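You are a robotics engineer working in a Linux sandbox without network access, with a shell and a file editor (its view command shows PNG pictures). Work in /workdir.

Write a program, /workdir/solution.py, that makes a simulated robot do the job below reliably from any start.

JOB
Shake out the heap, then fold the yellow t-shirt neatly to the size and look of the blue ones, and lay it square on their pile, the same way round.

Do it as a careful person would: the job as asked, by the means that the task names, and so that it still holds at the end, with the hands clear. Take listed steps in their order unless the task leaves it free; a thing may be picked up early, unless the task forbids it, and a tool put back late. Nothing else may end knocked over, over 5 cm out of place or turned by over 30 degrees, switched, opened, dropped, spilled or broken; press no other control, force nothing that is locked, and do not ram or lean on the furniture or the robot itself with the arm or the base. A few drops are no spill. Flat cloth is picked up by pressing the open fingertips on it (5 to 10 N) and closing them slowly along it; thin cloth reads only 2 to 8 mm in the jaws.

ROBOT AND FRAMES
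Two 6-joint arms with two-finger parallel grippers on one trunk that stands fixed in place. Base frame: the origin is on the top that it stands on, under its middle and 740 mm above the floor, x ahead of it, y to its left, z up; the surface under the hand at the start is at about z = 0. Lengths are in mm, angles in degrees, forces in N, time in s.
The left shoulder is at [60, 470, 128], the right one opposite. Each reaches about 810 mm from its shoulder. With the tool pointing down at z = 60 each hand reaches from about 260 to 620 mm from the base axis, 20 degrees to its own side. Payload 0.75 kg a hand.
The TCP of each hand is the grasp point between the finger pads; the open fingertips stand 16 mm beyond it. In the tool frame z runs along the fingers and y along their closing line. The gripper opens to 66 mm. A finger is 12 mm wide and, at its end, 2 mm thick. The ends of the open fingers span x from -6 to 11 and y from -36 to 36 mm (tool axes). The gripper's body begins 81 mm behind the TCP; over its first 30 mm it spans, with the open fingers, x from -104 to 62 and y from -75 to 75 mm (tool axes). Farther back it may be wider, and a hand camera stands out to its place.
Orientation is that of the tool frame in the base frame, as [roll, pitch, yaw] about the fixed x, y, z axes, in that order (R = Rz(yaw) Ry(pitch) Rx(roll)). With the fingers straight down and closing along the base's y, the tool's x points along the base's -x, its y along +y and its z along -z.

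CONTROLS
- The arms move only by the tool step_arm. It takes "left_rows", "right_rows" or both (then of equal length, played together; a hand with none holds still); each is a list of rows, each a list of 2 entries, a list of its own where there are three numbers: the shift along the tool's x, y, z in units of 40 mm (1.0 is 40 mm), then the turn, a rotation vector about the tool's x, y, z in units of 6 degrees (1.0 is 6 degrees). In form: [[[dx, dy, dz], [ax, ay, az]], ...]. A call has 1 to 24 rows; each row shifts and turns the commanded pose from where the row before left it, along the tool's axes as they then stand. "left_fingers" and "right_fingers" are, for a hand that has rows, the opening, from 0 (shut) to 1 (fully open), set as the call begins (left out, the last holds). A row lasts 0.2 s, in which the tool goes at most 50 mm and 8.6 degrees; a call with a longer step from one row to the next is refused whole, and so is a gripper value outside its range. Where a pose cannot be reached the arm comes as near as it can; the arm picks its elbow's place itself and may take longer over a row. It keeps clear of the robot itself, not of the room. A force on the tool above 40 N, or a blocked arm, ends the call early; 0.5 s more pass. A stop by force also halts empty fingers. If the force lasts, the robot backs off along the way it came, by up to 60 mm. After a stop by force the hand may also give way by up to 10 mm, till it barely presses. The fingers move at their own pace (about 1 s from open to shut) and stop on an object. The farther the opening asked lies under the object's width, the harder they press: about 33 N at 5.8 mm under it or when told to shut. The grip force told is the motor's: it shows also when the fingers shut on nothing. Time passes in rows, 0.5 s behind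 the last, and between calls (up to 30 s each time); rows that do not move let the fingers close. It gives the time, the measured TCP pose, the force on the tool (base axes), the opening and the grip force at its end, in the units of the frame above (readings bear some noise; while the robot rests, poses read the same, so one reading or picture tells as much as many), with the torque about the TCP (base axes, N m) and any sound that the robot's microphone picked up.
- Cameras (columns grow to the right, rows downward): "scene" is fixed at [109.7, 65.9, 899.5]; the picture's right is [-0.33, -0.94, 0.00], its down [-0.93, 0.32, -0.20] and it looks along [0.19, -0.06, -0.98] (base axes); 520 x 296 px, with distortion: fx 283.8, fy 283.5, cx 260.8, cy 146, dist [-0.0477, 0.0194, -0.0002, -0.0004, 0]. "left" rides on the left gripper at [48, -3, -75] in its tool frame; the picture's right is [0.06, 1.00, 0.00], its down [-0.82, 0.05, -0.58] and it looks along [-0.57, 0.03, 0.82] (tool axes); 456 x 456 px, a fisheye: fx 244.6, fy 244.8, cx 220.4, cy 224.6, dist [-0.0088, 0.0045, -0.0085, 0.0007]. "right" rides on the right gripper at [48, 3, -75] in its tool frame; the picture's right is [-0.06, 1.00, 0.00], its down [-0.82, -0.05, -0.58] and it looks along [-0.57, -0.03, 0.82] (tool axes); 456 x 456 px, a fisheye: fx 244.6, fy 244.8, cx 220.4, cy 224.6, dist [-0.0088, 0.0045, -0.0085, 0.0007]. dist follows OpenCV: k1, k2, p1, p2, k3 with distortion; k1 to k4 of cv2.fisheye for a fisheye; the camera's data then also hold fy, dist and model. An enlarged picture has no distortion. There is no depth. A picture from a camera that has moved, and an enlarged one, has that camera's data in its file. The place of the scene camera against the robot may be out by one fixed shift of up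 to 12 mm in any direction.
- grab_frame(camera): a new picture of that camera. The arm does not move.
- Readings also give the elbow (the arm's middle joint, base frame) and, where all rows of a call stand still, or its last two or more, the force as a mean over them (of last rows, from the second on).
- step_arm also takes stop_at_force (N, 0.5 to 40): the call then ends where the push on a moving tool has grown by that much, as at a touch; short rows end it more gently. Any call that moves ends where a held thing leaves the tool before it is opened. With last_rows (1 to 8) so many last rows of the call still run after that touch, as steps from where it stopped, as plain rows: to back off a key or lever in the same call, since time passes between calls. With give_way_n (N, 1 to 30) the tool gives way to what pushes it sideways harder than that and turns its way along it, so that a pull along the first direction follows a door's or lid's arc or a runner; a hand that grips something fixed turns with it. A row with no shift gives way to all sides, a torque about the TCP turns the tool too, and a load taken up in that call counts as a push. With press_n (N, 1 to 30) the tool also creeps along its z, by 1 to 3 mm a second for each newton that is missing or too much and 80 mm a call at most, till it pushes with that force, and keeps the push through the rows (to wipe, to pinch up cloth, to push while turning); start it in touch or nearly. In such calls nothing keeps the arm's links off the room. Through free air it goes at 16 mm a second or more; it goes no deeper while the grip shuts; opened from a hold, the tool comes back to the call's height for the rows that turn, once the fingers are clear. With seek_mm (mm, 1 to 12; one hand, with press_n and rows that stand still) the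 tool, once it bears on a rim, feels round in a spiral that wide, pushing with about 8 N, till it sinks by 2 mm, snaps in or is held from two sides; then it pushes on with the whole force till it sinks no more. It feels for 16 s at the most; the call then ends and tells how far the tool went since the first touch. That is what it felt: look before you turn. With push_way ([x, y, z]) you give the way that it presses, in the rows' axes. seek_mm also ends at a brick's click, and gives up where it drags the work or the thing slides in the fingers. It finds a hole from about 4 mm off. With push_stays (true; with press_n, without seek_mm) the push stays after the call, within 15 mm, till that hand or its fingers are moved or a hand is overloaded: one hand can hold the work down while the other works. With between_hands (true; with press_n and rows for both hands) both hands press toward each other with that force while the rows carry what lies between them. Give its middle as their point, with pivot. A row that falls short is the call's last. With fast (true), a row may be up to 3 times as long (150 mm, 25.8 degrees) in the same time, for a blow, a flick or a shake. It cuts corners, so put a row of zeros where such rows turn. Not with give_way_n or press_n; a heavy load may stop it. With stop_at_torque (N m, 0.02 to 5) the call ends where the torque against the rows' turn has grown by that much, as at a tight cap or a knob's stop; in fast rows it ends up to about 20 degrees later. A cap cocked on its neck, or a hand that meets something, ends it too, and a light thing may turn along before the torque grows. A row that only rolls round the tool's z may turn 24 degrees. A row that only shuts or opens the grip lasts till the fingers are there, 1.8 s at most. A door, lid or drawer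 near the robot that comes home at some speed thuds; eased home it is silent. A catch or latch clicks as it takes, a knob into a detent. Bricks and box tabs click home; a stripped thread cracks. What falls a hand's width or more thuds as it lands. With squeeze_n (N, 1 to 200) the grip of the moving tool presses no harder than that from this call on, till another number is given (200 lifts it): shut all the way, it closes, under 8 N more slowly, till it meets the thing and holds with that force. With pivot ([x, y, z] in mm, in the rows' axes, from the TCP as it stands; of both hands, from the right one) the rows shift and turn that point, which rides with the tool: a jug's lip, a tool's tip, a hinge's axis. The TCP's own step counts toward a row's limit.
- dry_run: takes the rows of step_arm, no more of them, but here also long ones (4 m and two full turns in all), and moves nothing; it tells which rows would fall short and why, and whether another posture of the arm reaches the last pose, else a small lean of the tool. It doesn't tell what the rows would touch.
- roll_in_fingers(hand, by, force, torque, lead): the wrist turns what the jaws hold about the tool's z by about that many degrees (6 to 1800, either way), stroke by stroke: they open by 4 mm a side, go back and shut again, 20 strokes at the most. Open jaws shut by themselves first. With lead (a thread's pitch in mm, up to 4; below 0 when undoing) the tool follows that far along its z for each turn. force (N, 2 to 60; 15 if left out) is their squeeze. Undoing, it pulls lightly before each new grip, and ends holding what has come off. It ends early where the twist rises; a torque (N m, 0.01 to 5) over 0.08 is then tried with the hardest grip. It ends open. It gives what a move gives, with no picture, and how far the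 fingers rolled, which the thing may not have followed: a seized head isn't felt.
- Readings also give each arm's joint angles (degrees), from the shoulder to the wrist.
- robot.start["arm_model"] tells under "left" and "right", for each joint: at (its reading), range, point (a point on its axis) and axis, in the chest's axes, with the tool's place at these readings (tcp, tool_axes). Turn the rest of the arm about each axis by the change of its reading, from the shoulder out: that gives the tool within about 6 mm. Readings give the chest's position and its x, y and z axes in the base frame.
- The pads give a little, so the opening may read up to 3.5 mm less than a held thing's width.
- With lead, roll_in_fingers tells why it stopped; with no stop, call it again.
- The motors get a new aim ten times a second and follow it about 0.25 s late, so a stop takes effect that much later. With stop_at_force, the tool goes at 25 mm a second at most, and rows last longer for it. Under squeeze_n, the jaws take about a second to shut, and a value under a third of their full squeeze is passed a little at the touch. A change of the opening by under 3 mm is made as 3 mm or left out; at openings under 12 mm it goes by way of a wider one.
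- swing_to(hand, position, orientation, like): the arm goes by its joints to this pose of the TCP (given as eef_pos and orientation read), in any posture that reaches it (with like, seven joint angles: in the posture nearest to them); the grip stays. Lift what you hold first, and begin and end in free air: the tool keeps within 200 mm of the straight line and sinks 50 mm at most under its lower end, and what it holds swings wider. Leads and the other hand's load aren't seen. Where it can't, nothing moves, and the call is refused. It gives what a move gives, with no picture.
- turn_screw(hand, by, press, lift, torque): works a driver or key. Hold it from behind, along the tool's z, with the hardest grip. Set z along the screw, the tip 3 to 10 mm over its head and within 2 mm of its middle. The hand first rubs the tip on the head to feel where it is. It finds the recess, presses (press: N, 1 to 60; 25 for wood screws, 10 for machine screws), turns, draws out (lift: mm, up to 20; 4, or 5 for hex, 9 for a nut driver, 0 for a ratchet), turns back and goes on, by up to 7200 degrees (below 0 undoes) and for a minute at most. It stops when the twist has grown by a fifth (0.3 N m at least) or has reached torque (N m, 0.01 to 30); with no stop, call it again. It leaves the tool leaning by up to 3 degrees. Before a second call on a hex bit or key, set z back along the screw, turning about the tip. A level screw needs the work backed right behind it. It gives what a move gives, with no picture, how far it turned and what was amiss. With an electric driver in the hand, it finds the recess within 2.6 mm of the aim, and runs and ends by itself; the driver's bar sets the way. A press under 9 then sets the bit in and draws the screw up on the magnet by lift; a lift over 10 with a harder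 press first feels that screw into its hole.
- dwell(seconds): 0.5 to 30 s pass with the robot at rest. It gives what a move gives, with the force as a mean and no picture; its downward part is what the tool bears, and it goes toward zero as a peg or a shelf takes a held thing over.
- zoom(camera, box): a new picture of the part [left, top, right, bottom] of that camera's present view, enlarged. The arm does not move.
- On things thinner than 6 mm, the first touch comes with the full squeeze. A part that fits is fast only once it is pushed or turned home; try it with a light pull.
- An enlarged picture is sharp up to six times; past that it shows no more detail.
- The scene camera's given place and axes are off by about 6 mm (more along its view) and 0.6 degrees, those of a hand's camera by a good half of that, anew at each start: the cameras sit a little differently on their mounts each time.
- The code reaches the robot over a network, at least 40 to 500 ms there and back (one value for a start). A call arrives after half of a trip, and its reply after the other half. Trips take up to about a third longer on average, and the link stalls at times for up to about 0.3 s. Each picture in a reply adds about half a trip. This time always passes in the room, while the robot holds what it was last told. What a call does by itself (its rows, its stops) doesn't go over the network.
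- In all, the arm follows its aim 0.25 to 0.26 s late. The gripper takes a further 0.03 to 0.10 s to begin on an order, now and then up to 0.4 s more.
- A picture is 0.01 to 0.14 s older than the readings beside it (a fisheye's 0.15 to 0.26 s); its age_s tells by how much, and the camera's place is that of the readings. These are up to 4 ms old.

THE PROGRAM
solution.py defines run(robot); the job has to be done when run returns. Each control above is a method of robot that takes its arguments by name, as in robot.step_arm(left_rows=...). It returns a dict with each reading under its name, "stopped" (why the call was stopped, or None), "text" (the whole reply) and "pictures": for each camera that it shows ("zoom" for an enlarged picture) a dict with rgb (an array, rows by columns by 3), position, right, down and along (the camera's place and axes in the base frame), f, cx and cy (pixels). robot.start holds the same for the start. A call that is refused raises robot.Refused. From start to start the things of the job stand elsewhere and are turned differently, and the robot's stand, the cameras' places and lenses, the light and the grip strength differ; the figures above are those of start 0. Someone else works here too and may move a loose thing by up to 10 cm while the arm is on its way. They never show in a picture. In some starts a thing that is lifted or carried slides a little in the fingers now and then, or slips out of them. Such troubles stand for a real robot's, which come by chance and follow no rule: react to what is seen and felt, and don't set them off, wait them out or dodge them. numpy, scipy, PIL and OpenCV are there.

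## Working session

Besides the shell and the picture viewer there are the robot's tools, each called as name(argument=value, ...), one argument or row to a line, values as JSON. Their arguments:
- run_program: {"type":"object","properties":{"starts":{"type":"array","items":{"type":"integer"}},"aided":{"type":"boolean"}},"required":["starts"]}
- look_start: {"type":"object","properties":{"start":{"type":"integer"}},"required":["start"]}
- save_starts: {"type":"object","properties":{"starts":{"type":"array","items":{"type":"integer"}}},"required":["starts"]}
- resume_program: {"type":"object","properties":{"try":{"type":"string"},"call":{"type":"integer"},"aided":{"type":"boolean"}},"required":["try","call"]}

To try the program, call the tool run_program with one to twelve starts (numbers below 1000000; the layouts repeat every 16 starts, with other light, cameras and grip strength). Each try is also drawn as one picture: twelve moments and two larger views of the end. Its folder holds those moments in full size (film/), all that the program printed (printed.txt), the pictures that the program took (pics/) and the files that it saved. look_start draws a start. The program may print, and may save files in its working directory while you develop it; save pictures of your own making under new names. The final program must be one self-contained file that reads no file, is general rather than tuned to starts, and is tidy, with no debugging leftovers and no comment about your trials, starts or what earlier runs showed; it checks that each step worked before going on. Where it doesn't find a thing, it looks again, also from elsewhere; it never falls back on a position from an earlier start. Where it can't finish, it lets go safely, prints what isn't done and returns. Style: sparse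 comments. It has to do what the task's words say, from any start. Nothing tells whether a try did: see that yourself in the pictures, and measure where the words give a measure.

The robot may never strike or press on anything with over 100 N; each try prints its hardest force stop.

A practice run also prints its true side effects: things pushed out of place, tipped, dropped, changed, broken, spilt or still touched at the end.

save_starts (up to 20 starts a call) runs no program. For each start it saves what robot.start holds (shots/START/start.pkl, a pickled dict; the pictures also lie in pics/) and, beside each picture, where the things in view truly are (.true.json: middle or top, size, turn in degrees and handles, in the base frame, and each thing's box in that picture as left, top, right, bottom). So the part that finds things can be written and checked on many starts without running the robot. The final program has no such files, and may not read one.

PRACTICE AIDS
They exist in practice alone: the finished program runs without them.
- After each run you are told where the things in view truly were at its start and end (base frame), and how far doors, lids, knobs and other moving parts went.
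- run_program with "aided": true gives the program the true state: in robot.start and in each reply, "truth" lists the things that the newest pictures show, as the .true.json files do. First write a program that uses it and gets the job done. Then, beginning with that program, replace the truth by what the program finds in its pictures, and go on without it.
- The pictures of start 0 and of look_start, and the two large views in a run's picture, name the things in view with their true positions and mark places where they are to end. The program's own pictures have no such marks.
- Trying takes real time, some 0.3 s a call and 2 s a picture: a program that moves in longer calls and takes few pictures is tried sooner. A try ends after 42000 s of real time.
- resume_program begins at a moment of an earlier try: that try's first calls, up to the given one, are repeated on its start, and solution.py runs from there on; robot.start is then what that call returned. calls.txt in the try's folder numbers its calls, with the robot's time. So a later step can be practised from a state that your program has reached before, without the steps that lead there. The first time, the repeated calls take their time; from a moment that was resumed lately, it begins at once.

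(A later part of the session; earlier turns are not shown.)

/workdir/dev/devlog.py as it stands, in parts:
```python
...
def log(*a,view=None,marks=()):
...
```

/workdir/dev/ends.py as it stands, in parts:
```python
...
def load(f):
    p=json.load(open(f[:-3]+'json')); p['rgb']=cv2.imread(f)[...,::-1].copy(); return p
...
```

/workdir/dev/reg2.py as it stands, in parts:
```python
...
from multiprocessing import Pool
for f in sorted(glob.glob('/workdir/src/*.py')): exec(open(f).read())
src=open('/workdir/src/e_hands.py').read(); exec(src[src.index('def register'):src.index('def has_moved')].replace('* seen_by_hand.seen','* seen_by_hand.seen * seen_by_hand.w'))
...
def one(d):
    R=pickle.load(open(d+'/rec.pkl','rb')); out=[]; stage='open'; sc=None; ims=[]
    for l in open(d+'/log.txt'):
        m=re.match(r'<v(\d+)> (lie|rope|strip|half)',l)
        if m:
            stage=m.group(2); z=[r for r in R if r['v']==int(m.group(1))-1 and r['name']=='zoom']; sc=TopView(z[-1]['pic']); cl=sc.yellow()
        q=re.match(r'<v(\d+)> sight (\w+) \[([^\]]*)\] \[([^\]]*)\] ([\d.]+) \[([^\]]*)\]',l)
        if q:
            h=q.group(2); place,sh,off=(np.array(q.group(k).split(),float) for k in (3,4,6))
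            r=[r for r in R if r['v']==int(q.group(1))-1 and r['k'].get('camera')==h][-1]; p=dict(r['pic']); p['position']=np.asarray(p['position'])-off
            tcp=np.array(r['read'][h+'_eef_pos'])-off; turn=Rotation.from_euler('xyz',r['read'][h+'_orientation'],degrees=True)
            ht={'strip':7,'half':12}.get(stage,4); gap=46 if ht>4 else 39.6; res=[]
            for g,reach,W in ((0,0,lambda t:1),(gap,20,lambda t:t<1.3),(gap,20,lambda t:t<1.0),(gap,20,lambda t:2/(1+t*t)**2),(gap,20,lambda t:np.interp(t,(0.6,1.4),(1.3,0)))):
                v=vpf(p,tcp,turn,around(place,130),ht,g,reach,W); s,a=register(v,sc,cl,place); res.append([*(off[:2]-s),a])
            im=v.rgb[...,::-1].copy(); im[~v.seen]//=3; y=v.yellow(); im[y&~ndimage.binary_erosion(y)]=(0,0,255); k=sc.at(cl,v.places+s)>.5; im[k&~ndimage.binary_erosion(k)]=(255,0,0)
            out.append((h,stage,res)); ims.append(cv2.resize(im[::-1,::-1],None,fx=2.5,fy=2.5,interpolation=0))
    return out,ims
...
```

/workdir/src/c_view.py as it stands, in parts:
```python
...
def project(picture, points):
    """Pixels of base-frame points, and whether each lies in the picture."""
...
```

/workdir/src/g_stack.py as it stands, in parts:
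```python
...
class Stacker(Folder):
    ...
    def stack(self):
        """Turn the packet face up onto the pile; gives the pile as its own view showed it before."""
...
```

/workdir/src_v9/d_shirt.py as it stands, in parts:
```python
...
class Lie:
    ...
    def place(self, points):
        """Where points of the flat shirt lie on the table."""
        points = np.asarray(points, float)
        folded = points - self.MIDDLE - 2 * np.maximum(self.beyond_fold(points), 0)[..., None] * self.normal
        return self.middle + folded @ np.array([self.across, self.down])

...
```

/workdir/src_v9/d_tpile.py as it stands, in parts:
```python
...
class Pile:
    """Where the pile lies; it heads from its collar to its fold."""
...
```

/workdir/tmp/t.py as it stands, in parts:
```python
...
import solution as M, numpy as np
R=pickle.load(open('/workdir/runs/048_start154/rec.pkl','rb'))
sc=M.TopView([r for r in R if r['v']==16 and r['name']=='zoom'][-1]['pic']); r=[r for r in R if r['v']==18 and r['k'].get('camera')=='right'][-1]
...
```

View /workdir/tmp/m.png

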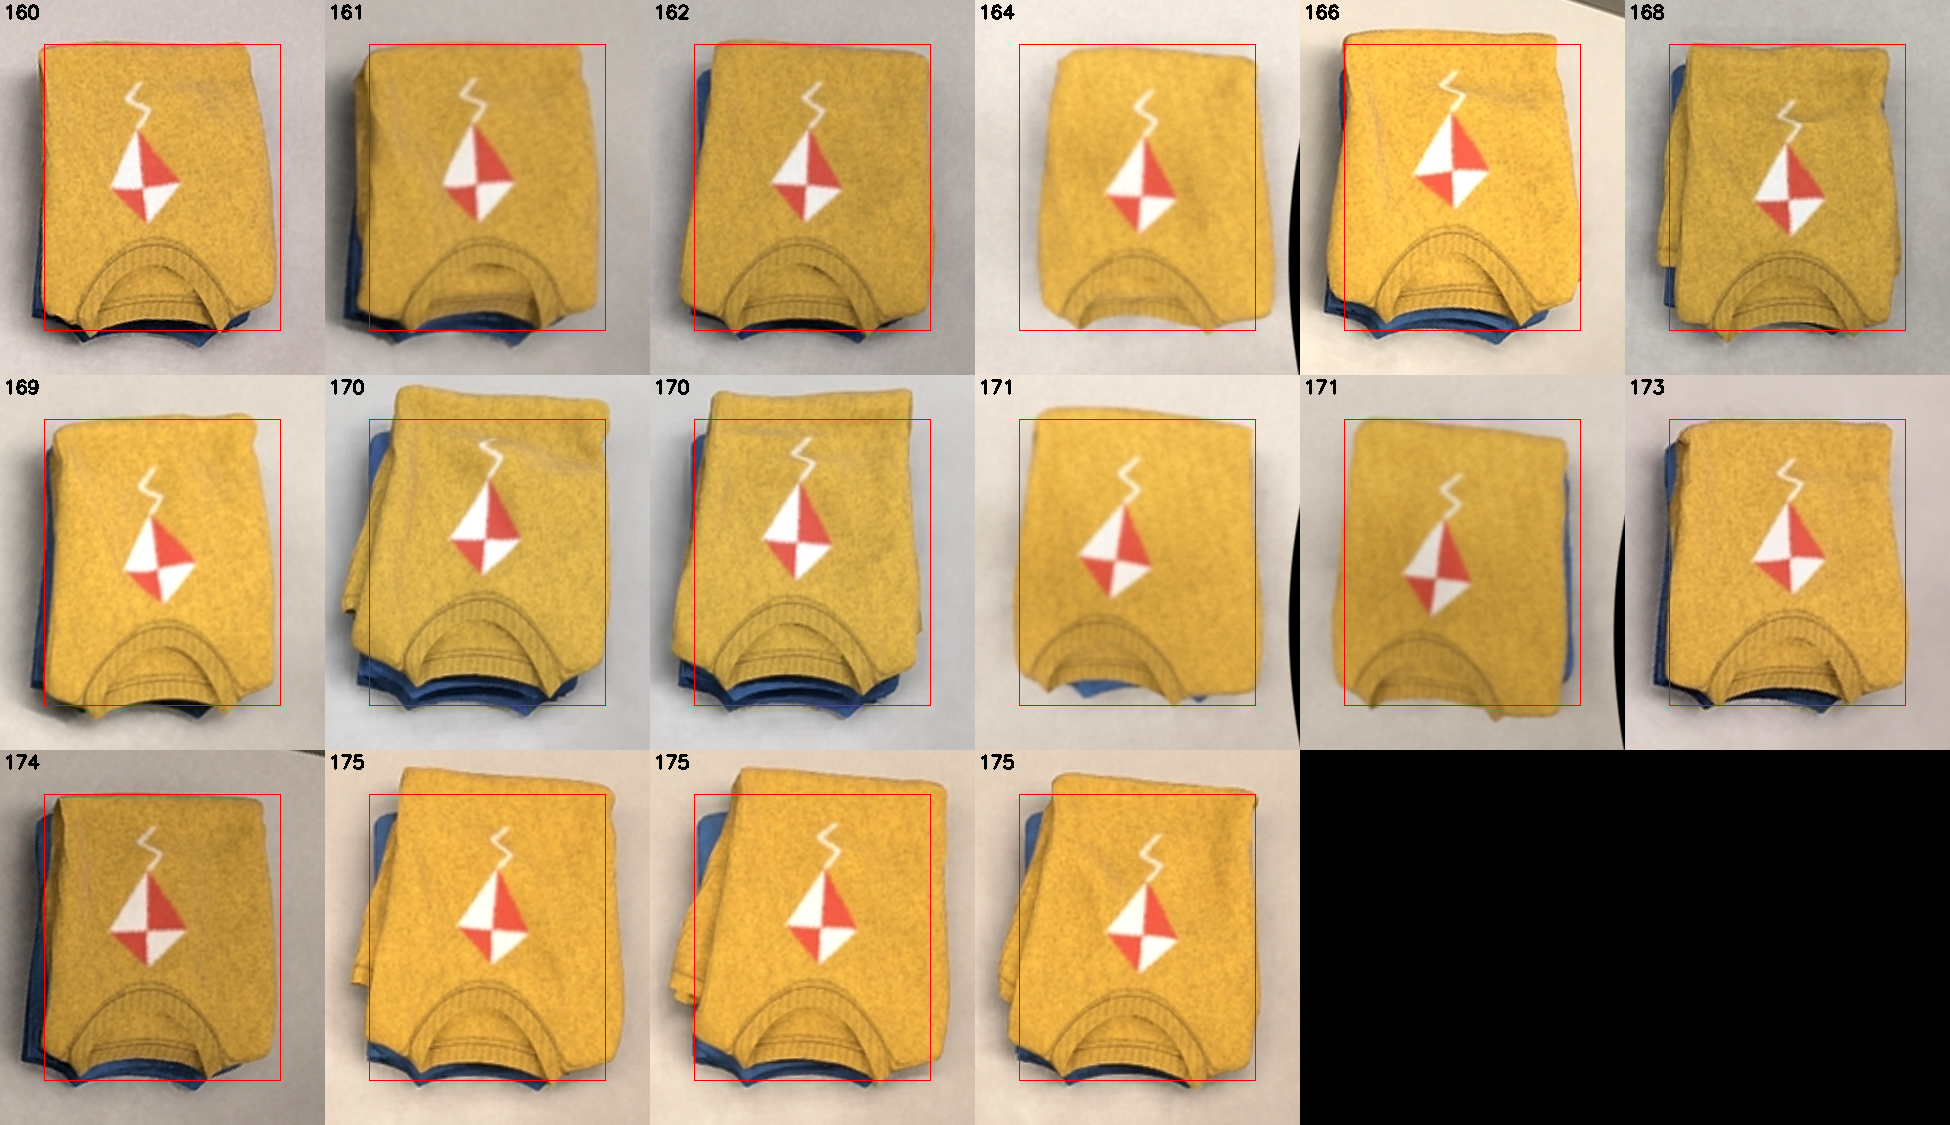

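```bash
cd /workdir; cat > dev/held.py <<'E'
import sys,glob,re,pickle,cv2,numpy as np
for f in sorted(glob.glob('/workdir/src/*.py')): exec(open(f).read())
ims=[]
run=sys.argv[1]
for s in sys.argv[2].split(','):
    d=glob.glob('/workdir/runs/%03d_*start%s'%(int(run),s))[0]
    R=pickle.load(open(d+'/rec.pkl','rb')); L=open(d+'/log.txt').read()
    for m in re.finditer(r'<v(\d+)> (held|laid) (.*)',L):
        v=int(m.group(1))-(m.group(2)=='laid')*2; b=re.findall(r'pile \[ *([-\d.]+) +([-\d.]+)\] ([-\d]+)',L[:m.start()])[-1]; P=Pile(*map(float,b))
        rs=[r for r in R if r['v']==v]
        if not rs: continue
        p=rs[0]['pic']
        g=np.stack(np.meshgrid(np.arange(170,-170,-0.9),np.arange(140,-140,-0.9),indexing='ij'),-1); pts=P.place(g)
        u,w,_=project(p,np.dstack([pts,np.full(pts.shape[:2],60.)])); im=cv2.remap(p['rgb'],u.astype('f4'),w.astype('f4'),cv2.INTER_LINEAR)[...,::-1].copy()
        cv2.rectangle(im,(int((140-94.5)/.9),int((170-114.5)/.9)),(int((140+94.5)/.9),int((170+114.5)/.9)),(0,0,255),1)
        cv2.putText(im,s+' '+m.group(2)+(m.group(3)[5:] if m.group(2)=='held' else ''),(3,18),0,0.55,(0,0,255),2); ims.append(im)
while len(ims)%6: ims.append(ims[0]*0)
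cv2.imwrite('/workdir/tmp/m.png',np.vstack([np.hstack(ims[i:i+6]) for i in range(0,len(ims),6)]))
E
python3 dev/held.py 50 175,170,166,162
```

```text
(no output)
```

View /workdir/tmp/m.png

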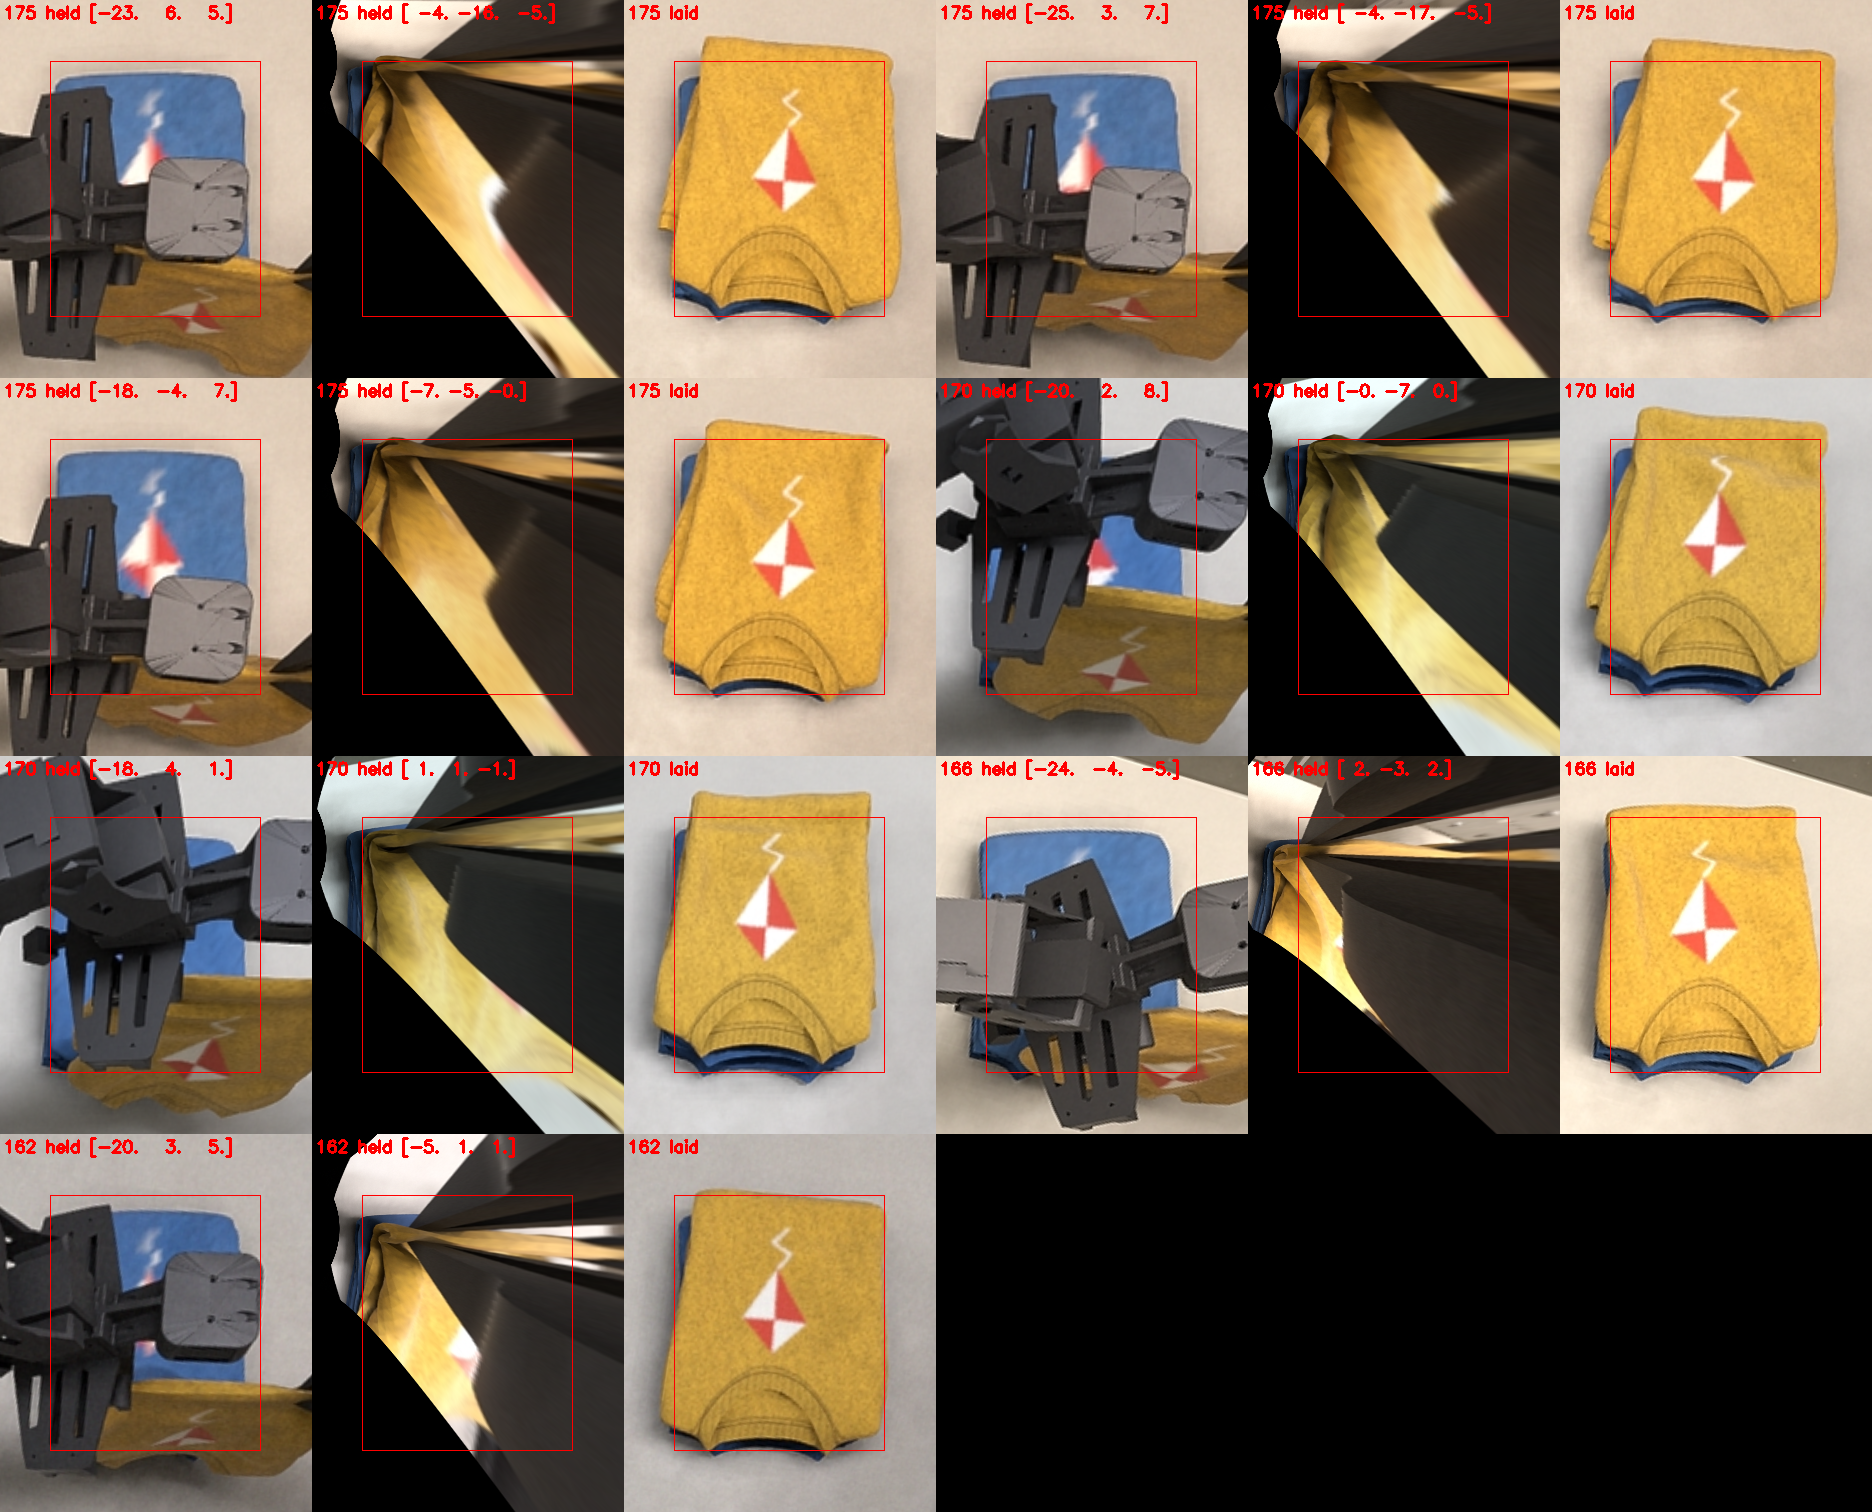

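```bash
cd /workdir; cat dev/devlog.py dev/xc.py dev/x19.py; ls runs/050_start175 | head -20; grep -n -A28 "<v33> bare" runs/050_start175/log.txt | cut -c1-260
```

```text
import os,time,pickle
_LOG=open('log.txt','a'); _N=[0]; _REC=[]
START=int(os.getcwd().split('start')[-1])
def log(*a,view=None,marks=()):
    if view is not None:
        _N[0]+=1; im=view.rgb[...,::-1].copy(); im[~view.seen]//=3; k=2 if im.shape[0]<200 else 1
        im=cv2.resize(im,None,fx=k,fy=k)
        for m in marks:
            q=((np.atleast_2d(m)[:,:2]-view.origin)/CELL*k)[:,::-1].round().astype(int)
            if len(q)==1: cv2.circle(im,tuple(q[0].tolist()),3,(255,0,0),-1)
            else: cv2.polylines(im,[q],True,(255,0,0),1)
        cv2.imwrite(f'v{_N[0]:02d}_{a[0]}.png',im[::-1,::-1]); a=(f'<v{_N[0]:02d}>',)+a
    _LOG.write(' '.join(str(x) for x in a)+'\n'); _LOG.flush()
class Spy:
    def __init__(s,robot):
        s.robot=robot; s.start=robot.start; s.Refused=robot.Refused; s.n=0; s.truth=robot.start.get('truth'); s.t0=time.time(); s.last=dict(robot.start)
    def __getattr__(s,name):
        f=getattr(s.robot,name)
        def call(**k):
            t=time.time(); r=f(**k); s.n+=1
            if r.get('truth'): s.truth=r['truth']
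            if name=='step_arm':
                s.last=r; hs=[h for h in HANDS if h+'_rows' in k]
                o=f"  [{s.n} t={r['time_s']} +{time.time()-t:.0f}] {len(k[hs[0]+'_rows'])}r {'P' if 'press_n' in k else ''}{'F' if k.get('fast') else ''}"
                for h in hs: o+=f" {h[0].upper()}{np.round(r[h+'_eef_pos']).astype(int)} F{np.round(r[h+'_force']).astype(int)} w{r[h+'_grip_width']} g{r.get(h+'_grip_force')}"
                log(o, r['stopped'] or '')
            elif r.get('pictures'):
                _REC.append(dict(n=s.n,name=name,k=k,pic=next(iter(r['pictures'].values())),truth=r.get('truth'),v=_N[0],read={a:b for a,b in s.last.items() if 'eef' in a or 'orient' in a}))
                pickle.dump(_REC,open('rec.pkl','wb'))
            return r
        return call
    def blues(s): return [(np.round(t['centre']).tolist(),t['yaw']-90) for t in s.truth or [] if 'blue' in t['name']]
    def yellow(s):
        return next((t for t in s.truth or [] if 'yellow' in t['name']),None)
    def tell(s):
        t=s.yellow()
        if t: log('    truth',{k:np.array(t[k]).astype(int if k!='lies_open' else float).tolist() for k in ('own_corners','neck','lies_open','top_z','corners') if k in t})
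def snap(H,hands,tag):
    for h in hands:
        p=H.robot.grab_frame(camera=h)['pictures'][h]; _N[0]+=1; cv2.imwrite(f'v{_N[0]:02d}_grip_{tag}.png',p['rgb'][100:400,70:370,::-1])
MOCK='mock' in os.getcwd()
def begin(robot,offsets):
    H=Job(Spy(robot))
    for h,o in zip(HANDS,offsets): H.arms.offset[h]=np.array(o,float)
    return H
TIME_LIMIT=900.0
def run(robot):
    undone=Job(Spy(robot)).do(); log("END",undone); print("END",undone)
calls.txt
film
film.png
log.txt
pics
printed.txt
rec.pkl
solution.py
v01_pile.png
v02_lie.png
v03_sight.png
v04_rope.png
v05_sight.png
v06_lie.png
v07_lay.png
v08_sight.png
v09_sight.png
v100_sight.png
v101_lie.png
v102_lay.png
126:<v33> bare [ 261. -188.] 2 0.975
127-<v34> half 227 [182, 178] 1.5 -84
128-    truth {'own_corners': [[259, 205, 5], [210, 196, 10], [313, 148, 9], [212, 115, 20]], 'neck': [250, 215, 2], 'lies_open': 0.26, 'top_z': 37, 'corners': [[337, 10, 17], [330, 213, 8], [158, 194, 9], [174, -3, 8]]}
129-end {'left': (array([209.,  -0.]), 6, array([26., 15.])), 'right': (array([307.,  11.]), 6, array([-28.,   9.]))} 96
130-  [120 t=217.0 +2] 14r  L[222   6  61] F[ 1 -2  3] w45.9 g0.0 R[321  20  54] F[ -8 -11  -1] w46.7 g0.1 
131-<v35> sight left [209.  -0.] [-1.85918367  4.0673623 ] 0.978 [-1.7  6.3  3.7]
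132-<v36> sight right [307.  11.] [-1.89258716 -2.10193098] 0.99 [-8.2  3.7  2.5]
133-  [123 t=218.6 +10] 3r  L[204  -2  32] F[1 0 2] w45.9 g0.0 R[313  11  18] F[7 9 0] w46.7 g0.0 
134-  [124 t=220.0 +22] 4r P L[204  -2  25] F[-1 -4  9] w45.1 g0.2 R[313  11  17] F[8 5 9] w47.0 g0.7 
135-  [125 t=221.6 +31] 5r P L[204  20  25] F[ 1 -9  6] w6.5 g21.2 R[307  36  21] F[ -7 -11   4] w5.9 g20.6 
136-  [126 t=223.8 +39] 8r  L[195  83 279] F[ 2  0 -4] w6.2 g21.2 R[298  86 267] F[ 6 12  4] w4.9 g21.2 
137-  [127 t=228.0 +54] 18r  L[ 134 -125  283] F[-2 10 -6] w5.7 g21.0 R[ 133 -246  286] F[3 4 2] w4.3 g21.2 
138-    truth {'own_corners': [[143, -257, 74], [144, -138, 80], [112, -239, 113], [139, -160, 113]], 'neck': [107, -206, 49], 'lies_open': 0.09, 'top_z': 282, 'corners': [[183, -108, 103], [125, -103, 256], [106, -289, 63], [181, -266, 103]]}
139-  [129 t=231.3 +55] 13r  L[ 346 -120   76] F[-1 -2  6] w5.7 g20.9 R[ 345 -236   71] F[-6 -2  4] w4.3 g21.4 
140-<v37> held 0.883 [-23.   6.   5.]
141-    truth {'own_corners': [[174, -251, 46], [194, -116, 57], [197, -219, 62], [198, -147, 48]], 'neck': [143, -181, 35], 'lies_open': 0.28, 'top_z': 79, 'corners': [[355, -253, 57], [354, -95, 52], [158, -84, 32], [149, -273, 62]]}
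142-  [131 t=233.8 +39] 9r  L[ 137 -128  268] F[ 0  0 -4] w5.7 g21.4 R[ 133 -248  281] F[ 0  1 -4] w4.1 g21.4 
143-  [132 t=235.2 +17] 4r  L[ 166 -125  270] F[  3 -16   6] w5.7 g21.3 R[ 148 -244  283] F[-2  0 -2] w4.1 g20.8 
144-    truth {'own_corners': [[138, -272, 72], [167, -136, 68], [137, -233, 97], [172, -177, 99]], 'neck': [121, -213, 44], 'lies_open': 0.1, 'top_z': 279, 'corners': [[201, -113, 111], [150, -109, 200], [96, -293, 64], [164, -295, 98]]}
145-  [134 t=238.5 +36] 13r  L[ 371 -134   76] F[-2 -1  6] w5.7 g20.5 R[ 363 -253   70] F[-6 -1  5] w4.3 g20.9 
146-<v38> held 0.863 [ -4. -16.  -5.]
147-    truth {'own_corners': [[188, -269, 48], [216, -113, 52], [212, -224, 57], [228, -161, 48]], 'neck': [161, -188, 43], 'lies_open': 0.28, 'top_z': 76, 'corners': [[381, -113, 49], [177, -89, 50], [164, -281, 65], [372, -270, 56]]}
148-  [138 t=240.5 +24] 2r  L[ 378 -131   74] F[-4  4  3] w29.4 g0.0 R[ 365 -254   68] F[-4 -1  0] w29.2 g0.0 
149-  [139 t=241.7 +12] 3r  L[ 411 -126   93] F[  9 -14   0] w29.7 g0.0 R[ 396 -252  107] F[-1  1 -4] w29.2 g0.1 
150-  [140 t=243.1 +4] 4r  L[375 -44 161] F[  8 -10   2] w29.7 g0.2 R[ 363 -341  173] F[6 0 1] w29.2 g0.2 
151-  [141 t=246.9 +2] 16r  L[264 503 185] F[5 0 2] w29.7 g0.1 R[ 264 -491  224] F[5 0 2] w29.2 g0.1 
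152-  [143 t=249.6 +1] 10r  R[ 254 -232  362] F[-3 -4 -5] w29.2 g0.0 
153-  [145 t=251.9 +1] 8r  R[ 264 -492  223] F[4 0 2] w29.2 g0.0 
154-<v41> side
```

```bash
cd /workdir; python3 - <<'E'
s=open('dev/held.py').read()
s=s.replace("v=int(m.group(1))-(m.group(2)=='laid')*2;","v=int(m.group(1))-1-(m.group(2)=='laid');").replace("p=rs[0]['pic']","p=rs[0 if m.group(2)=='laid' else -1]['pic']")
open('dev/held.py','w').write(s)
E
python3 dev/held.py 50 175,170,166,162,171
```

```text
(no output)
```

View /workdir/tmp/m.png

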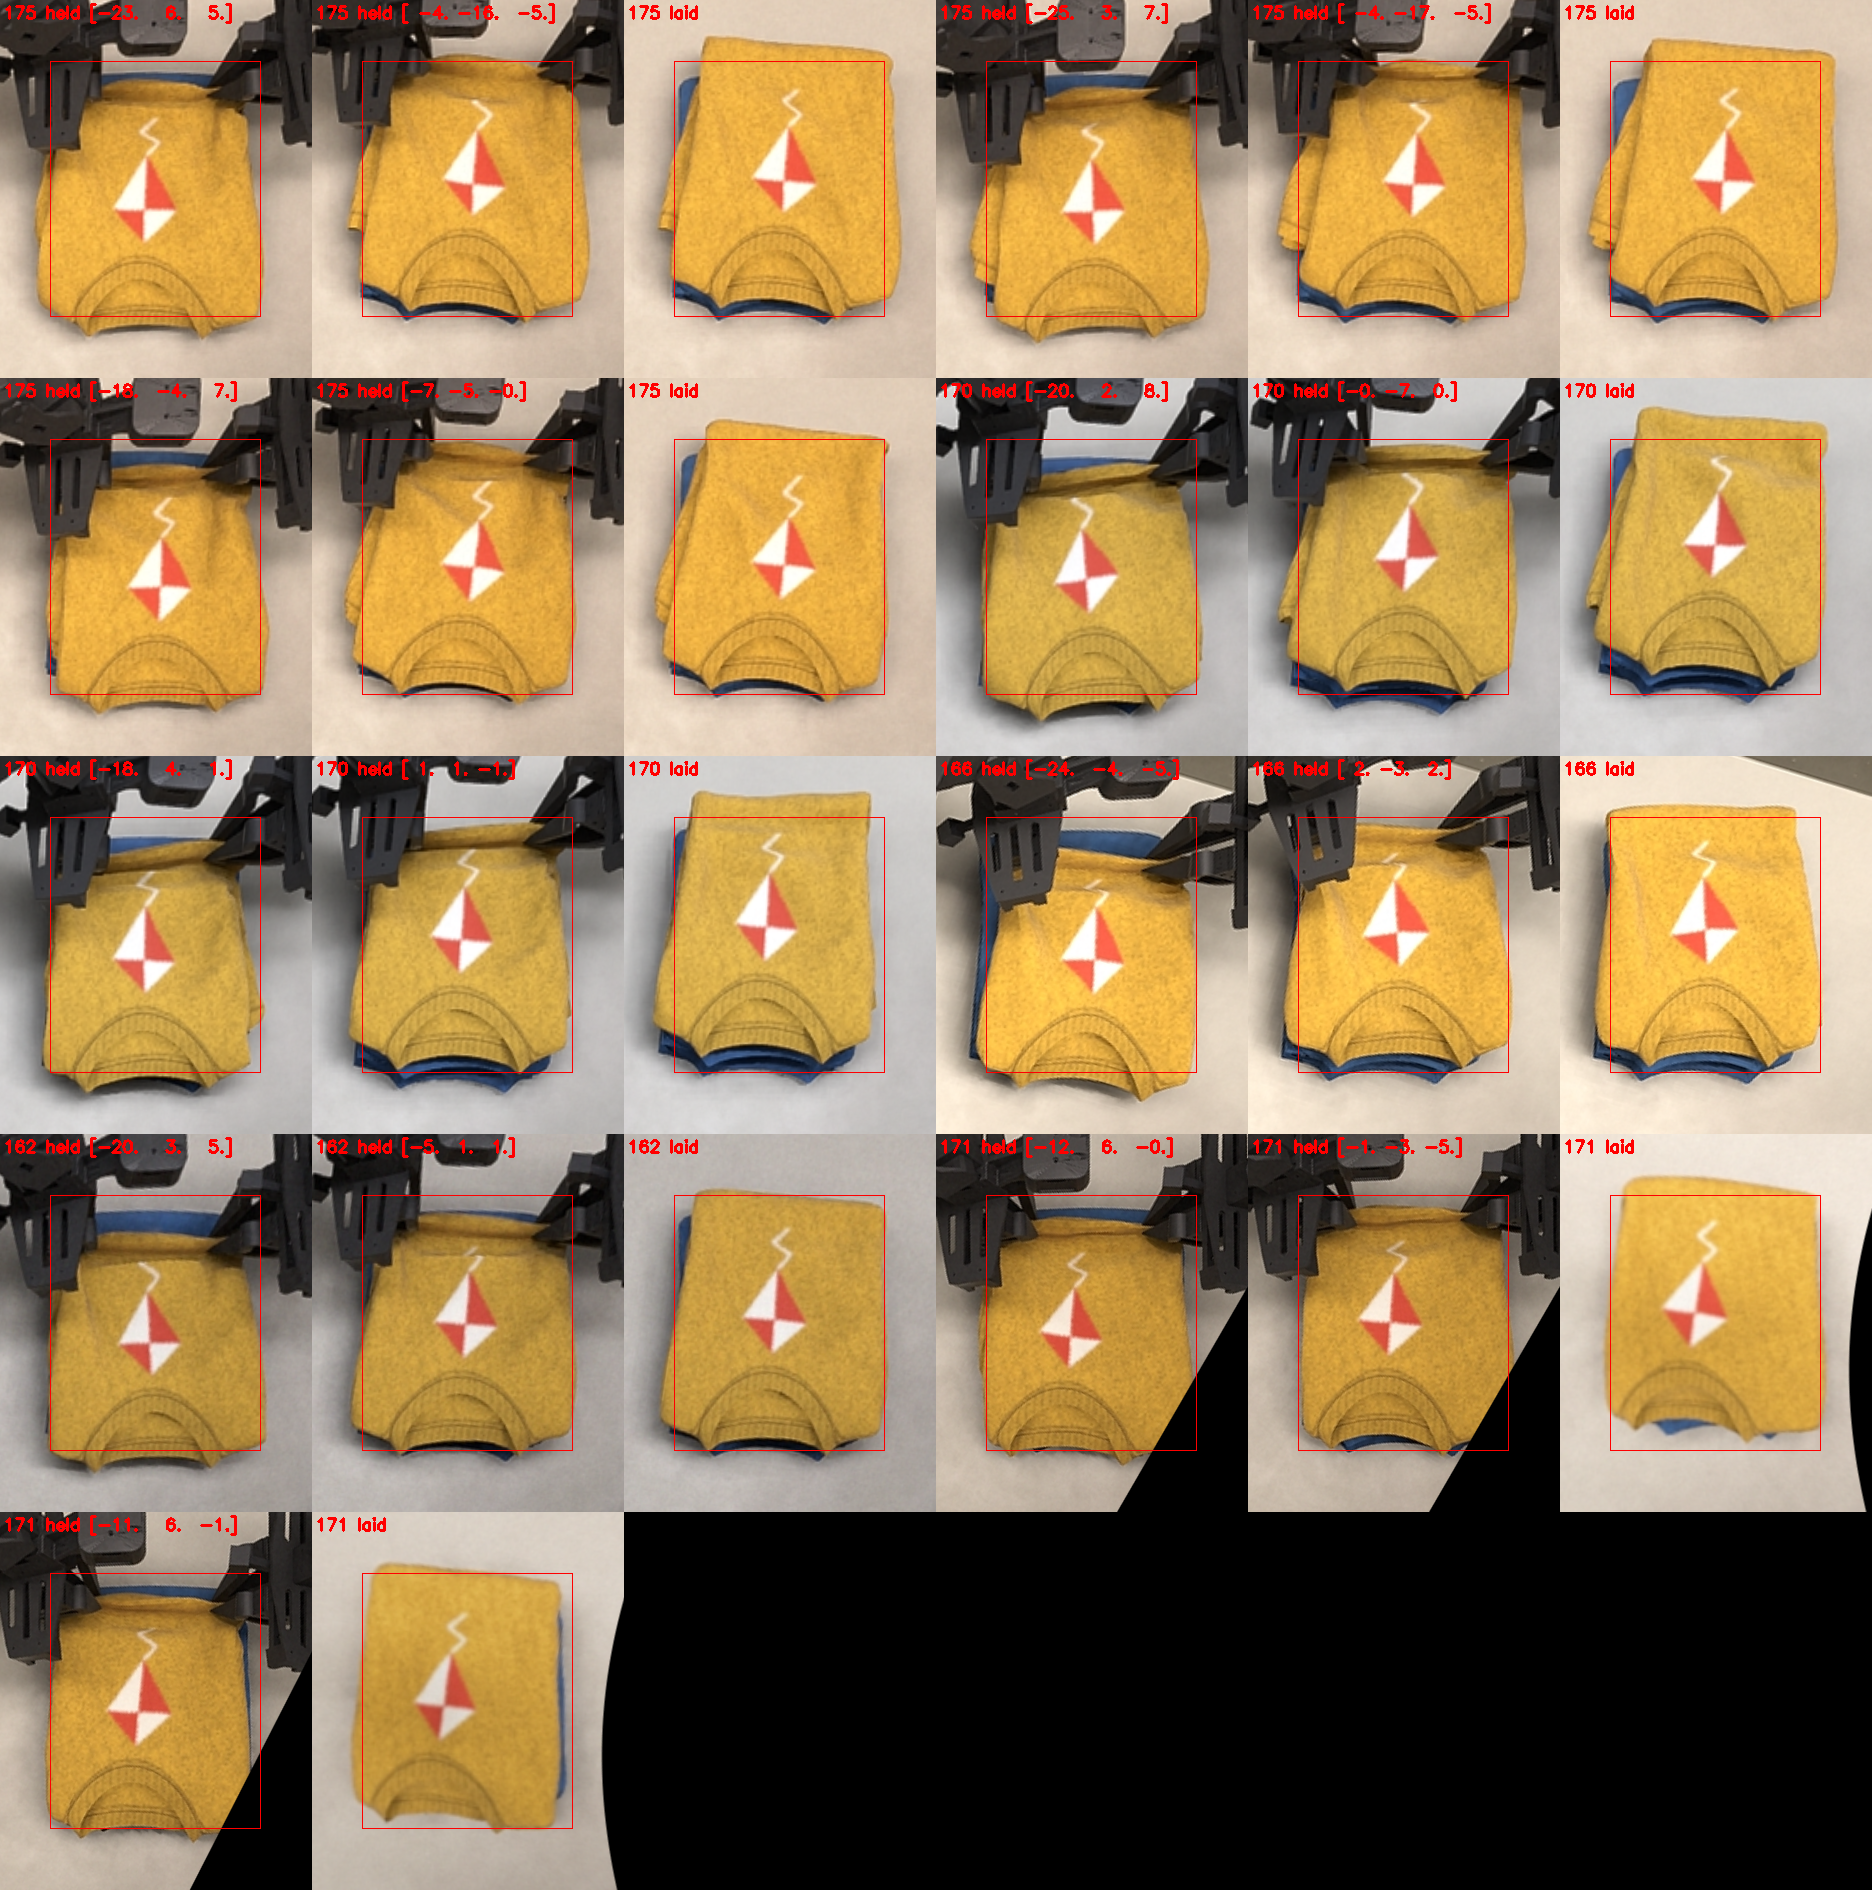

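```bash
cd /workdir; cat src/c_view.py src/d_tpile.py; sed -n 1,200p src/d_shirt.py
```

```text
# ---------------------------------------------------------------- pictures

CELL = 2.0
WORK_AREA = (-20, 580, -320, 500)


def around(place, half):
    return place[0] - half, place[0] + half, place[1] - half, place[1] + half


def project(picture, points):
    """Pixels of base-frame points, and whether each lies in the picture."""
    d = np.asarray(points, float) - np.asarray(picture["position"])
    x, y, z = (d @ np.asarray(picture[axis]) for axis in ("right", "down", "along"))
    k = picture.get("dist")
    if picture.get("model") == "fisheye":
        r = np.hypot(x, y) + 1e-9
        angle = np.arctan2(r, z)
        scale = angle * np.polyval([*k[::-1], 1], angle ** 2) / r
        u, v, seen = x * scale, y * scale, angle < 0.98
    else:
        u, v = x / np.maximum(z, 1), y / np.maximum(z, 1)
        r2 = u * u + v * v
        seen = r2 < 2.5
        if k is not None and len(k):
            scale = 1 + k[0] * r2 + k[1] * r2 ** 2 + k[4] * r2 ** 3
            u, v = (u * scale + 2 * k[2] * u * v + k[3] * (r2 + 2 * u * u),
                    v * scale + k[2] * (r2 + 2 * v * v) + 2 * k[3] * u * v)
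    u, v = u * picture["f"] + picture["cx"], v * picture.get("fy", picture["f"]) + picture["cy"]
    rows, columns = picture["rgb"].shape[:2]
    return u, v, seen & (u > 1) & (v > 1) & (u < columns - 2) & (v < rows - 2)


def largest_part(mask):
    labels, count = ndimage.label(mask)
    if not count:
        return mask
    return ndimage.binary_fill_holes(labels == np.bincount(labels[mask]).argmax())


def paint(polygons, shape, origin, cell):
    image = np.zeros(shape, "u1")
    for polygon in polygons:
        cv2.fillPoly(image, [((polygon - origin) / cell * 16)[:, ::-1].round().astype("i4")], 1, shift=4)
    return image > 0


def overlap(a, b):
    return np.count_nonzero(a & b) / max(np.count_nonzero(a | b), 1)


def climb(score, values, steps, rounds):
    """The best score near the given values, and the values that give it."""
    simplex = np.asarray(values, float) + np.vstack([np.zeros(len(steps)), np.diag(steps)])
    found = optimize.minimize(lambda v: -score(v), simplex[0], method="Nelder-Mead",
                              options={"initial_simplex": simplex, "maxfev": rounds})
    return -found.fun, found.x


class TopView:
    """A picture laid onto a level plane; cell (i, j) lies at origin + CELL * (i, j)."""

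    def __init__(self, picture, area=WORK_AREA, height=4.0):
        self.origin = np.array([area[0], area[2]], float)
        self.camera, self.height = np.asarray(picture["position"], float), height
        x, y = np.meshgrid(np.arange(area[0], area[1], CELL), np.arange(area[2], area[3], CELL), indexing="ij")
        self.places = np.stack([x, y], axis=-1)
        self.points = np.dstack([x, y, np.full_like(x, height)])
        u, v, self.seen = project(picture, self.points)
        self.rgb = cv2.remap(picture["rgb"], u.astype("f4"), v.astype("f4"), cv2.INTER_LINEAR)
        self.rgb[~self.seen] = 0

    def colour(self, hues, saturation):
        hue, sat, value = cv2.split(cv2.cvtColor(cv2.GaussianBlur(self.rgb, (3, 3), 0), cv2.COLOR_RGB2HSV))
        return (hue >= hues[0]) & (hue <= hues[1]) & (sat > saturation) & (value > 35) & self.seen

    def yellow(self):
        return largest_part(self.colour((13, 32), 112) | self.red())

    def red(self):
        return self.colour((0, 8), 110) | self.colour((172, 180), 110)

    def blue(self):
        return largest_part(self.colour((98, 118), 75))

    def shown_at(self, places, height):
        """Where places at another height show in this view."""
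        return self.camera[:2] + (places - self.camera[:2]) * (self.camera[2] - self.height) / (self.camera[2] - height)

    def at(self, image, places, outside=0.0):
        cells = (np.asarray(places, float) - self.origin) / CELL
        return ndimage.map_coordinates(image.astype("f4"), np.moveaxis(cells, -1, 0), order=1, cval=outside)


def view_past_fingers(picture, tcp, turn, area, height, gap):
    """The top view from a hand's camera, without what the fingers hide on both sides of a gap."""
    view = TopView(picture, area, height)
    camera = turn.inv().apply(np.asarray(picture["position"]) - tcp)
    rays = (view.points - tcp) @ turn.as_matrix() - camera
    x, y, _ = np.moveaxis(camera + rays * (TCP_TO_TIP - camera[2]) / np.maximum(rays[..., 2:], 1), -1, 0)
    view.seen &= x > np.where(np.abs(y) < gap / 2, -20, 15 - 0.3 * np.maximum(np.abs(y) - 30, 0))
    return view



# ---------------------------------------------------------------- the pile's shape

PILE_LENGTH, PILE_WIDTH, PILE_HEIGHT = 229.0, 189.0, 42.0
PACKET_TOP = PILE_HEIGHT + 18
PILE_AREA = (60, 560, -640, 80)
# Half of a folded blue shirt's outline as (ahead of its middle, to the side); the collar is at the back.
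PILE_HALF = np.array([(-98, 0), (-102, 28), (-114, 48), (-100, 64), (-94, 82), (-70, 89), (95, 86), (108, 72),
                      (111, 0)], float)
PILE_OUTLINE = np.vstack([PILE_HALF, PILE_HALF[::-1] * (1, -1)])
# The ways in which the pile can be pushed, against its heading, and how far from its middle the fingers then touch it.
PUSH_REACH = {0: 120.0, 90: 98.0, 180: 115.0, 270: 99.0}
RUN_UP = 55.0


class Pile:
    """Where the pile lies; it heads from its collar to its fold."""

    def __init__(self, x, y, angle):
        self.middle, self.angle = np.array([x, y]), angle
        self.ahead, self.side = along(angle), along(angle + 90)
        self.fit = self.share_seen = 0.0

    def place(self, points):
        return self.middle + np.asarray(points, float) @ np.array([self.ahead, self.side])

    def locate(self, places):
        return (np.asarray(places, float) - self.middle) @ np.array([self.ahead, self.side]).T

    def gap(self, place):
        """How far a place lies outside the pile; below zero within it."""
        return -cv2.pointPolygonTest(PILE_OUTLINE.astype("f4"), self.locate(place).tolist(), True)

    def silhouette(self, view, cover=None):
        """What the pile hides in a view; the cover is the outline of a shirt on top of it."""
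        layers = [view.shown_at(self.place(PILE_OUTLINE), height) for height in (6, 21, PILE_HEIGHT - 8)]
        if cover is not None:
            layers.append(view.shown_at(self.place(cover), PACKET_TOP))
        return paint(layers, view.seen.shape, view.origin, CELL)

    def pushed(self, way, length, turn):
        return Pile(*self.middle + length * along(self.angle + way + turn / 2), self.angle + turn)


def fit_pile(view, angles, cover=None):
    """The pile whose silhouette matches the view best; its fit is 0 where too little of it shows."""
    mask = view.blue() if cover is None else view.blue() | view.yellow()
    if mask.sum() * CELL ** 2 < 6000:
        return Pile(0, 0, 0)
    x, y = view.places[mask].mean(0)

    def score(values):
        return overlap(Pile(*values).silhouette(view, cover) & view.seen, mask)

    rough = [climb(score, (x, y, angle), (20, 20, 12), 60) for angle in angles]
    fit, values = climb(score, max(rough, key=lambda r: r[0] + 0.03 * along(r[1][2])[0])[1], (4, 4, 3), 120)
    pile = Pile(*values[:2], wrap(values[2]))
    pile.fit, pile.share_seen = fit, view.seen[pile.silhouette(view, cover)].mean()
    return pile

# ---------------------------------------------------------------- the shirt's shape

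# Half of the flat shirt's outline as (across, down from the collar's tips).
HALF = np.array([(0, 16), (30, 11), (52, 0), (74, 18), (132, 45), (190, 80), (242, 120), (201, 188), (160, 180),
                 (157, 437)], float)
OUTLINE = np.vstack([HALF[1:], HALF[::-1] * (-1, 1)])
SLEEVE_TIP, HEM_CORNER, PRINT = HALF[6], HALF[9], np.array([0.0, 110.0])


def clip_polygon(polygon, heights):
    """The part of a polygon whose corners' heights are below zero."""
    after, next_heights = np.roll(polygon, -1, axis=0), np.roll(heights, -1)
    cuts = polygon + (after - polygon) * (heights / (heights - next_heights + 1e-9))[:, None]
    keep = np.stack([heights <= 0, heights * next_heights < 0], axis=1)
    return np.stack([polygon, cuts], axis=1)[keep]


class Lie:
    """How the shirt lies: the place and heading of its middle, and one straight fold or none."""

    MIDDLE = np.array([0.0, 220.0])

    def __init__(self, x, y, angle, fold_angle, fold_distance):
        self.values = np.array([x, y, angle, fold_angle, fold_distance])
        self.middle = self.values[:2]
        self.across, self.down = along(angle - 90), along(angle)
        self.normal = along(fold_angle)
        self.far = 1 if self.across[0] > 0 else -1
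        self.fit = 0.0

    def beyond_fold(self, points):
        return (np.asarray(points, float) - self.MIDDLE) @ self.normal - self.values[4]

    def place(self, points):
        """Where points of the flat shirt lie on the table."""
        points = np.asarray(points, float)
        folded = points - self.MIDDLE - 2 * np.maximum(self.beyond_fold(points), 0)[..., None] * self.normal
        return self.middle + folded @ np.array([self.across, self.down])

    def locate(self, places):
        """Where places on the table lie on the shirt's unfolded part."""
        return (np.asarray(places, float) - self.middle) @ np.array([self.across, self.down]).T + self.MIDDLE

    def is_clear(self, point):
        """Whether no distant part of the shirt lies over or under this point."""
        beyond = self.beyond_fold(point)
        twin = point - 2 * beyond * self.normal
        return abs(beyond) < 40 or cv2.pointPolygonTest(OUTLINE.astype("f4"), twin.tolist(), True) < -8

    def parts(self):
        heights = self.beyond_fold(OUTLINE)
        return [self.place(p) for p in (clip_polygon(OUTLINE, heights), clip_polygon(OUTLINE, -heights)) if len(p) > 2]

    def samples(self, spacing):
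        """A grid of the places that the shirt covers."""
        origin = self.middle - 420
        return origin + spacing * np.argwhere(paint(self.parts(), (840 // spacing,) * 2, origin, spacing))


def fit_lie(view, cloth):
    """The lie that covers the cloth best; its fit is the shared area over the joint one, or 0 if too little shows."""
    centre = view.places[cloth].mean(0)

    def refine(values, step, rounds):
        real, seen = cloth[::step, ::step], view.seen[::step, ::step]
        return climb(lambda v: overlap(paint(Lie(*v).parts(), real.shape, view.origin, CELL * step) & seen, real),
                     values, np.array([14, 14, 5, 6, 12]) * step / 3, rounds)

    folds = [(a, d) for a in range(0, 360, 12) for d in (0, 25, 50, 80, 110, 140)] + [(0, 400)]
    angles = np.arange(0, 360, 8)
    turns = np.array([(along(a - 90), along(a)) for a in angles])
    known = ndimage.uniform_filter(np.where(view.seen, cloth, 0.5), 5)
    guesses = []
    for fold in folds:
        points = Lie(0, 0, 90, *fold).samples(15)
        middle = points.mean(0)
        shared = view.at(known, centre + (points - middle) @ turns).sum(1) * 15 ** 2
        best = shared.argmax()
        joint = len(points) * 15 ** 2 + cloth.sum() * CELL ** 2 - shared[best]
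        guesses.append((shared[best] / joint, [*centre - middle @ turns[best], angles[best], *fold]))

    ranked = sorted(guesses, key=lambda g: -g[0])[:14]
    ranked = sorted((refine(v, 3, 110) for _, v in ranked), key=lambda g: -g[0])[:3]
    fit, values = max((refine(v, 1, 160) for _, v in ranked), key=lambda g: g[0])
    lie = Lie(*values)
    lie.fit = fit if view.at(view.seen, lie.samples(15)).mean() > 0.72 else 0.0
    return lie


class Band:
    """The partly folded shirt, measured from its outline; its way leads from the collar to the other end."""

    def __init__(self, points, way):
        self.points, self.way = points, way
        for _ in range(2):
            self.way = unit(self.middle(self.length() - 45) - self.middle(70))

    def length(self):
        return np.ptp(self.points @ self.way)

    def sides(self, depth, span=20):
        """Both side edges at a depth from the collar's tips."""
        down, across = self.points @ self.way, along(heading(self.way) + 90)
        near = np.abs(down - down.min() - depth) < span
        if not near.any():
            raise Setback("the shirt is not folded into a band")
        return self.way * (down.min() + depth) + np.outer(np.percentile(self.points[near] @ across, (1, 99)), across)

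    def middle(self, depth):
        return self.sides(depth).mean(0)

    def width(self, depth):
        return distance(*self.sides(depth)) + 4

    def bulge(self):
        """How far anything sticks out beyond the straight run of either side."""
        depths = np.arange(55, self.length() - 25, 8)
        edges = np.array([self.sides(d, 5) for d in depths]) @ along(heading(self.way) + 90) * (-1, 1)
        rests = [edge - stats.theilslopes(edge, depths)[0] * depths for edge in edges.T]
        return max(rest.max() - np.median(rest) for rest in rests)
```

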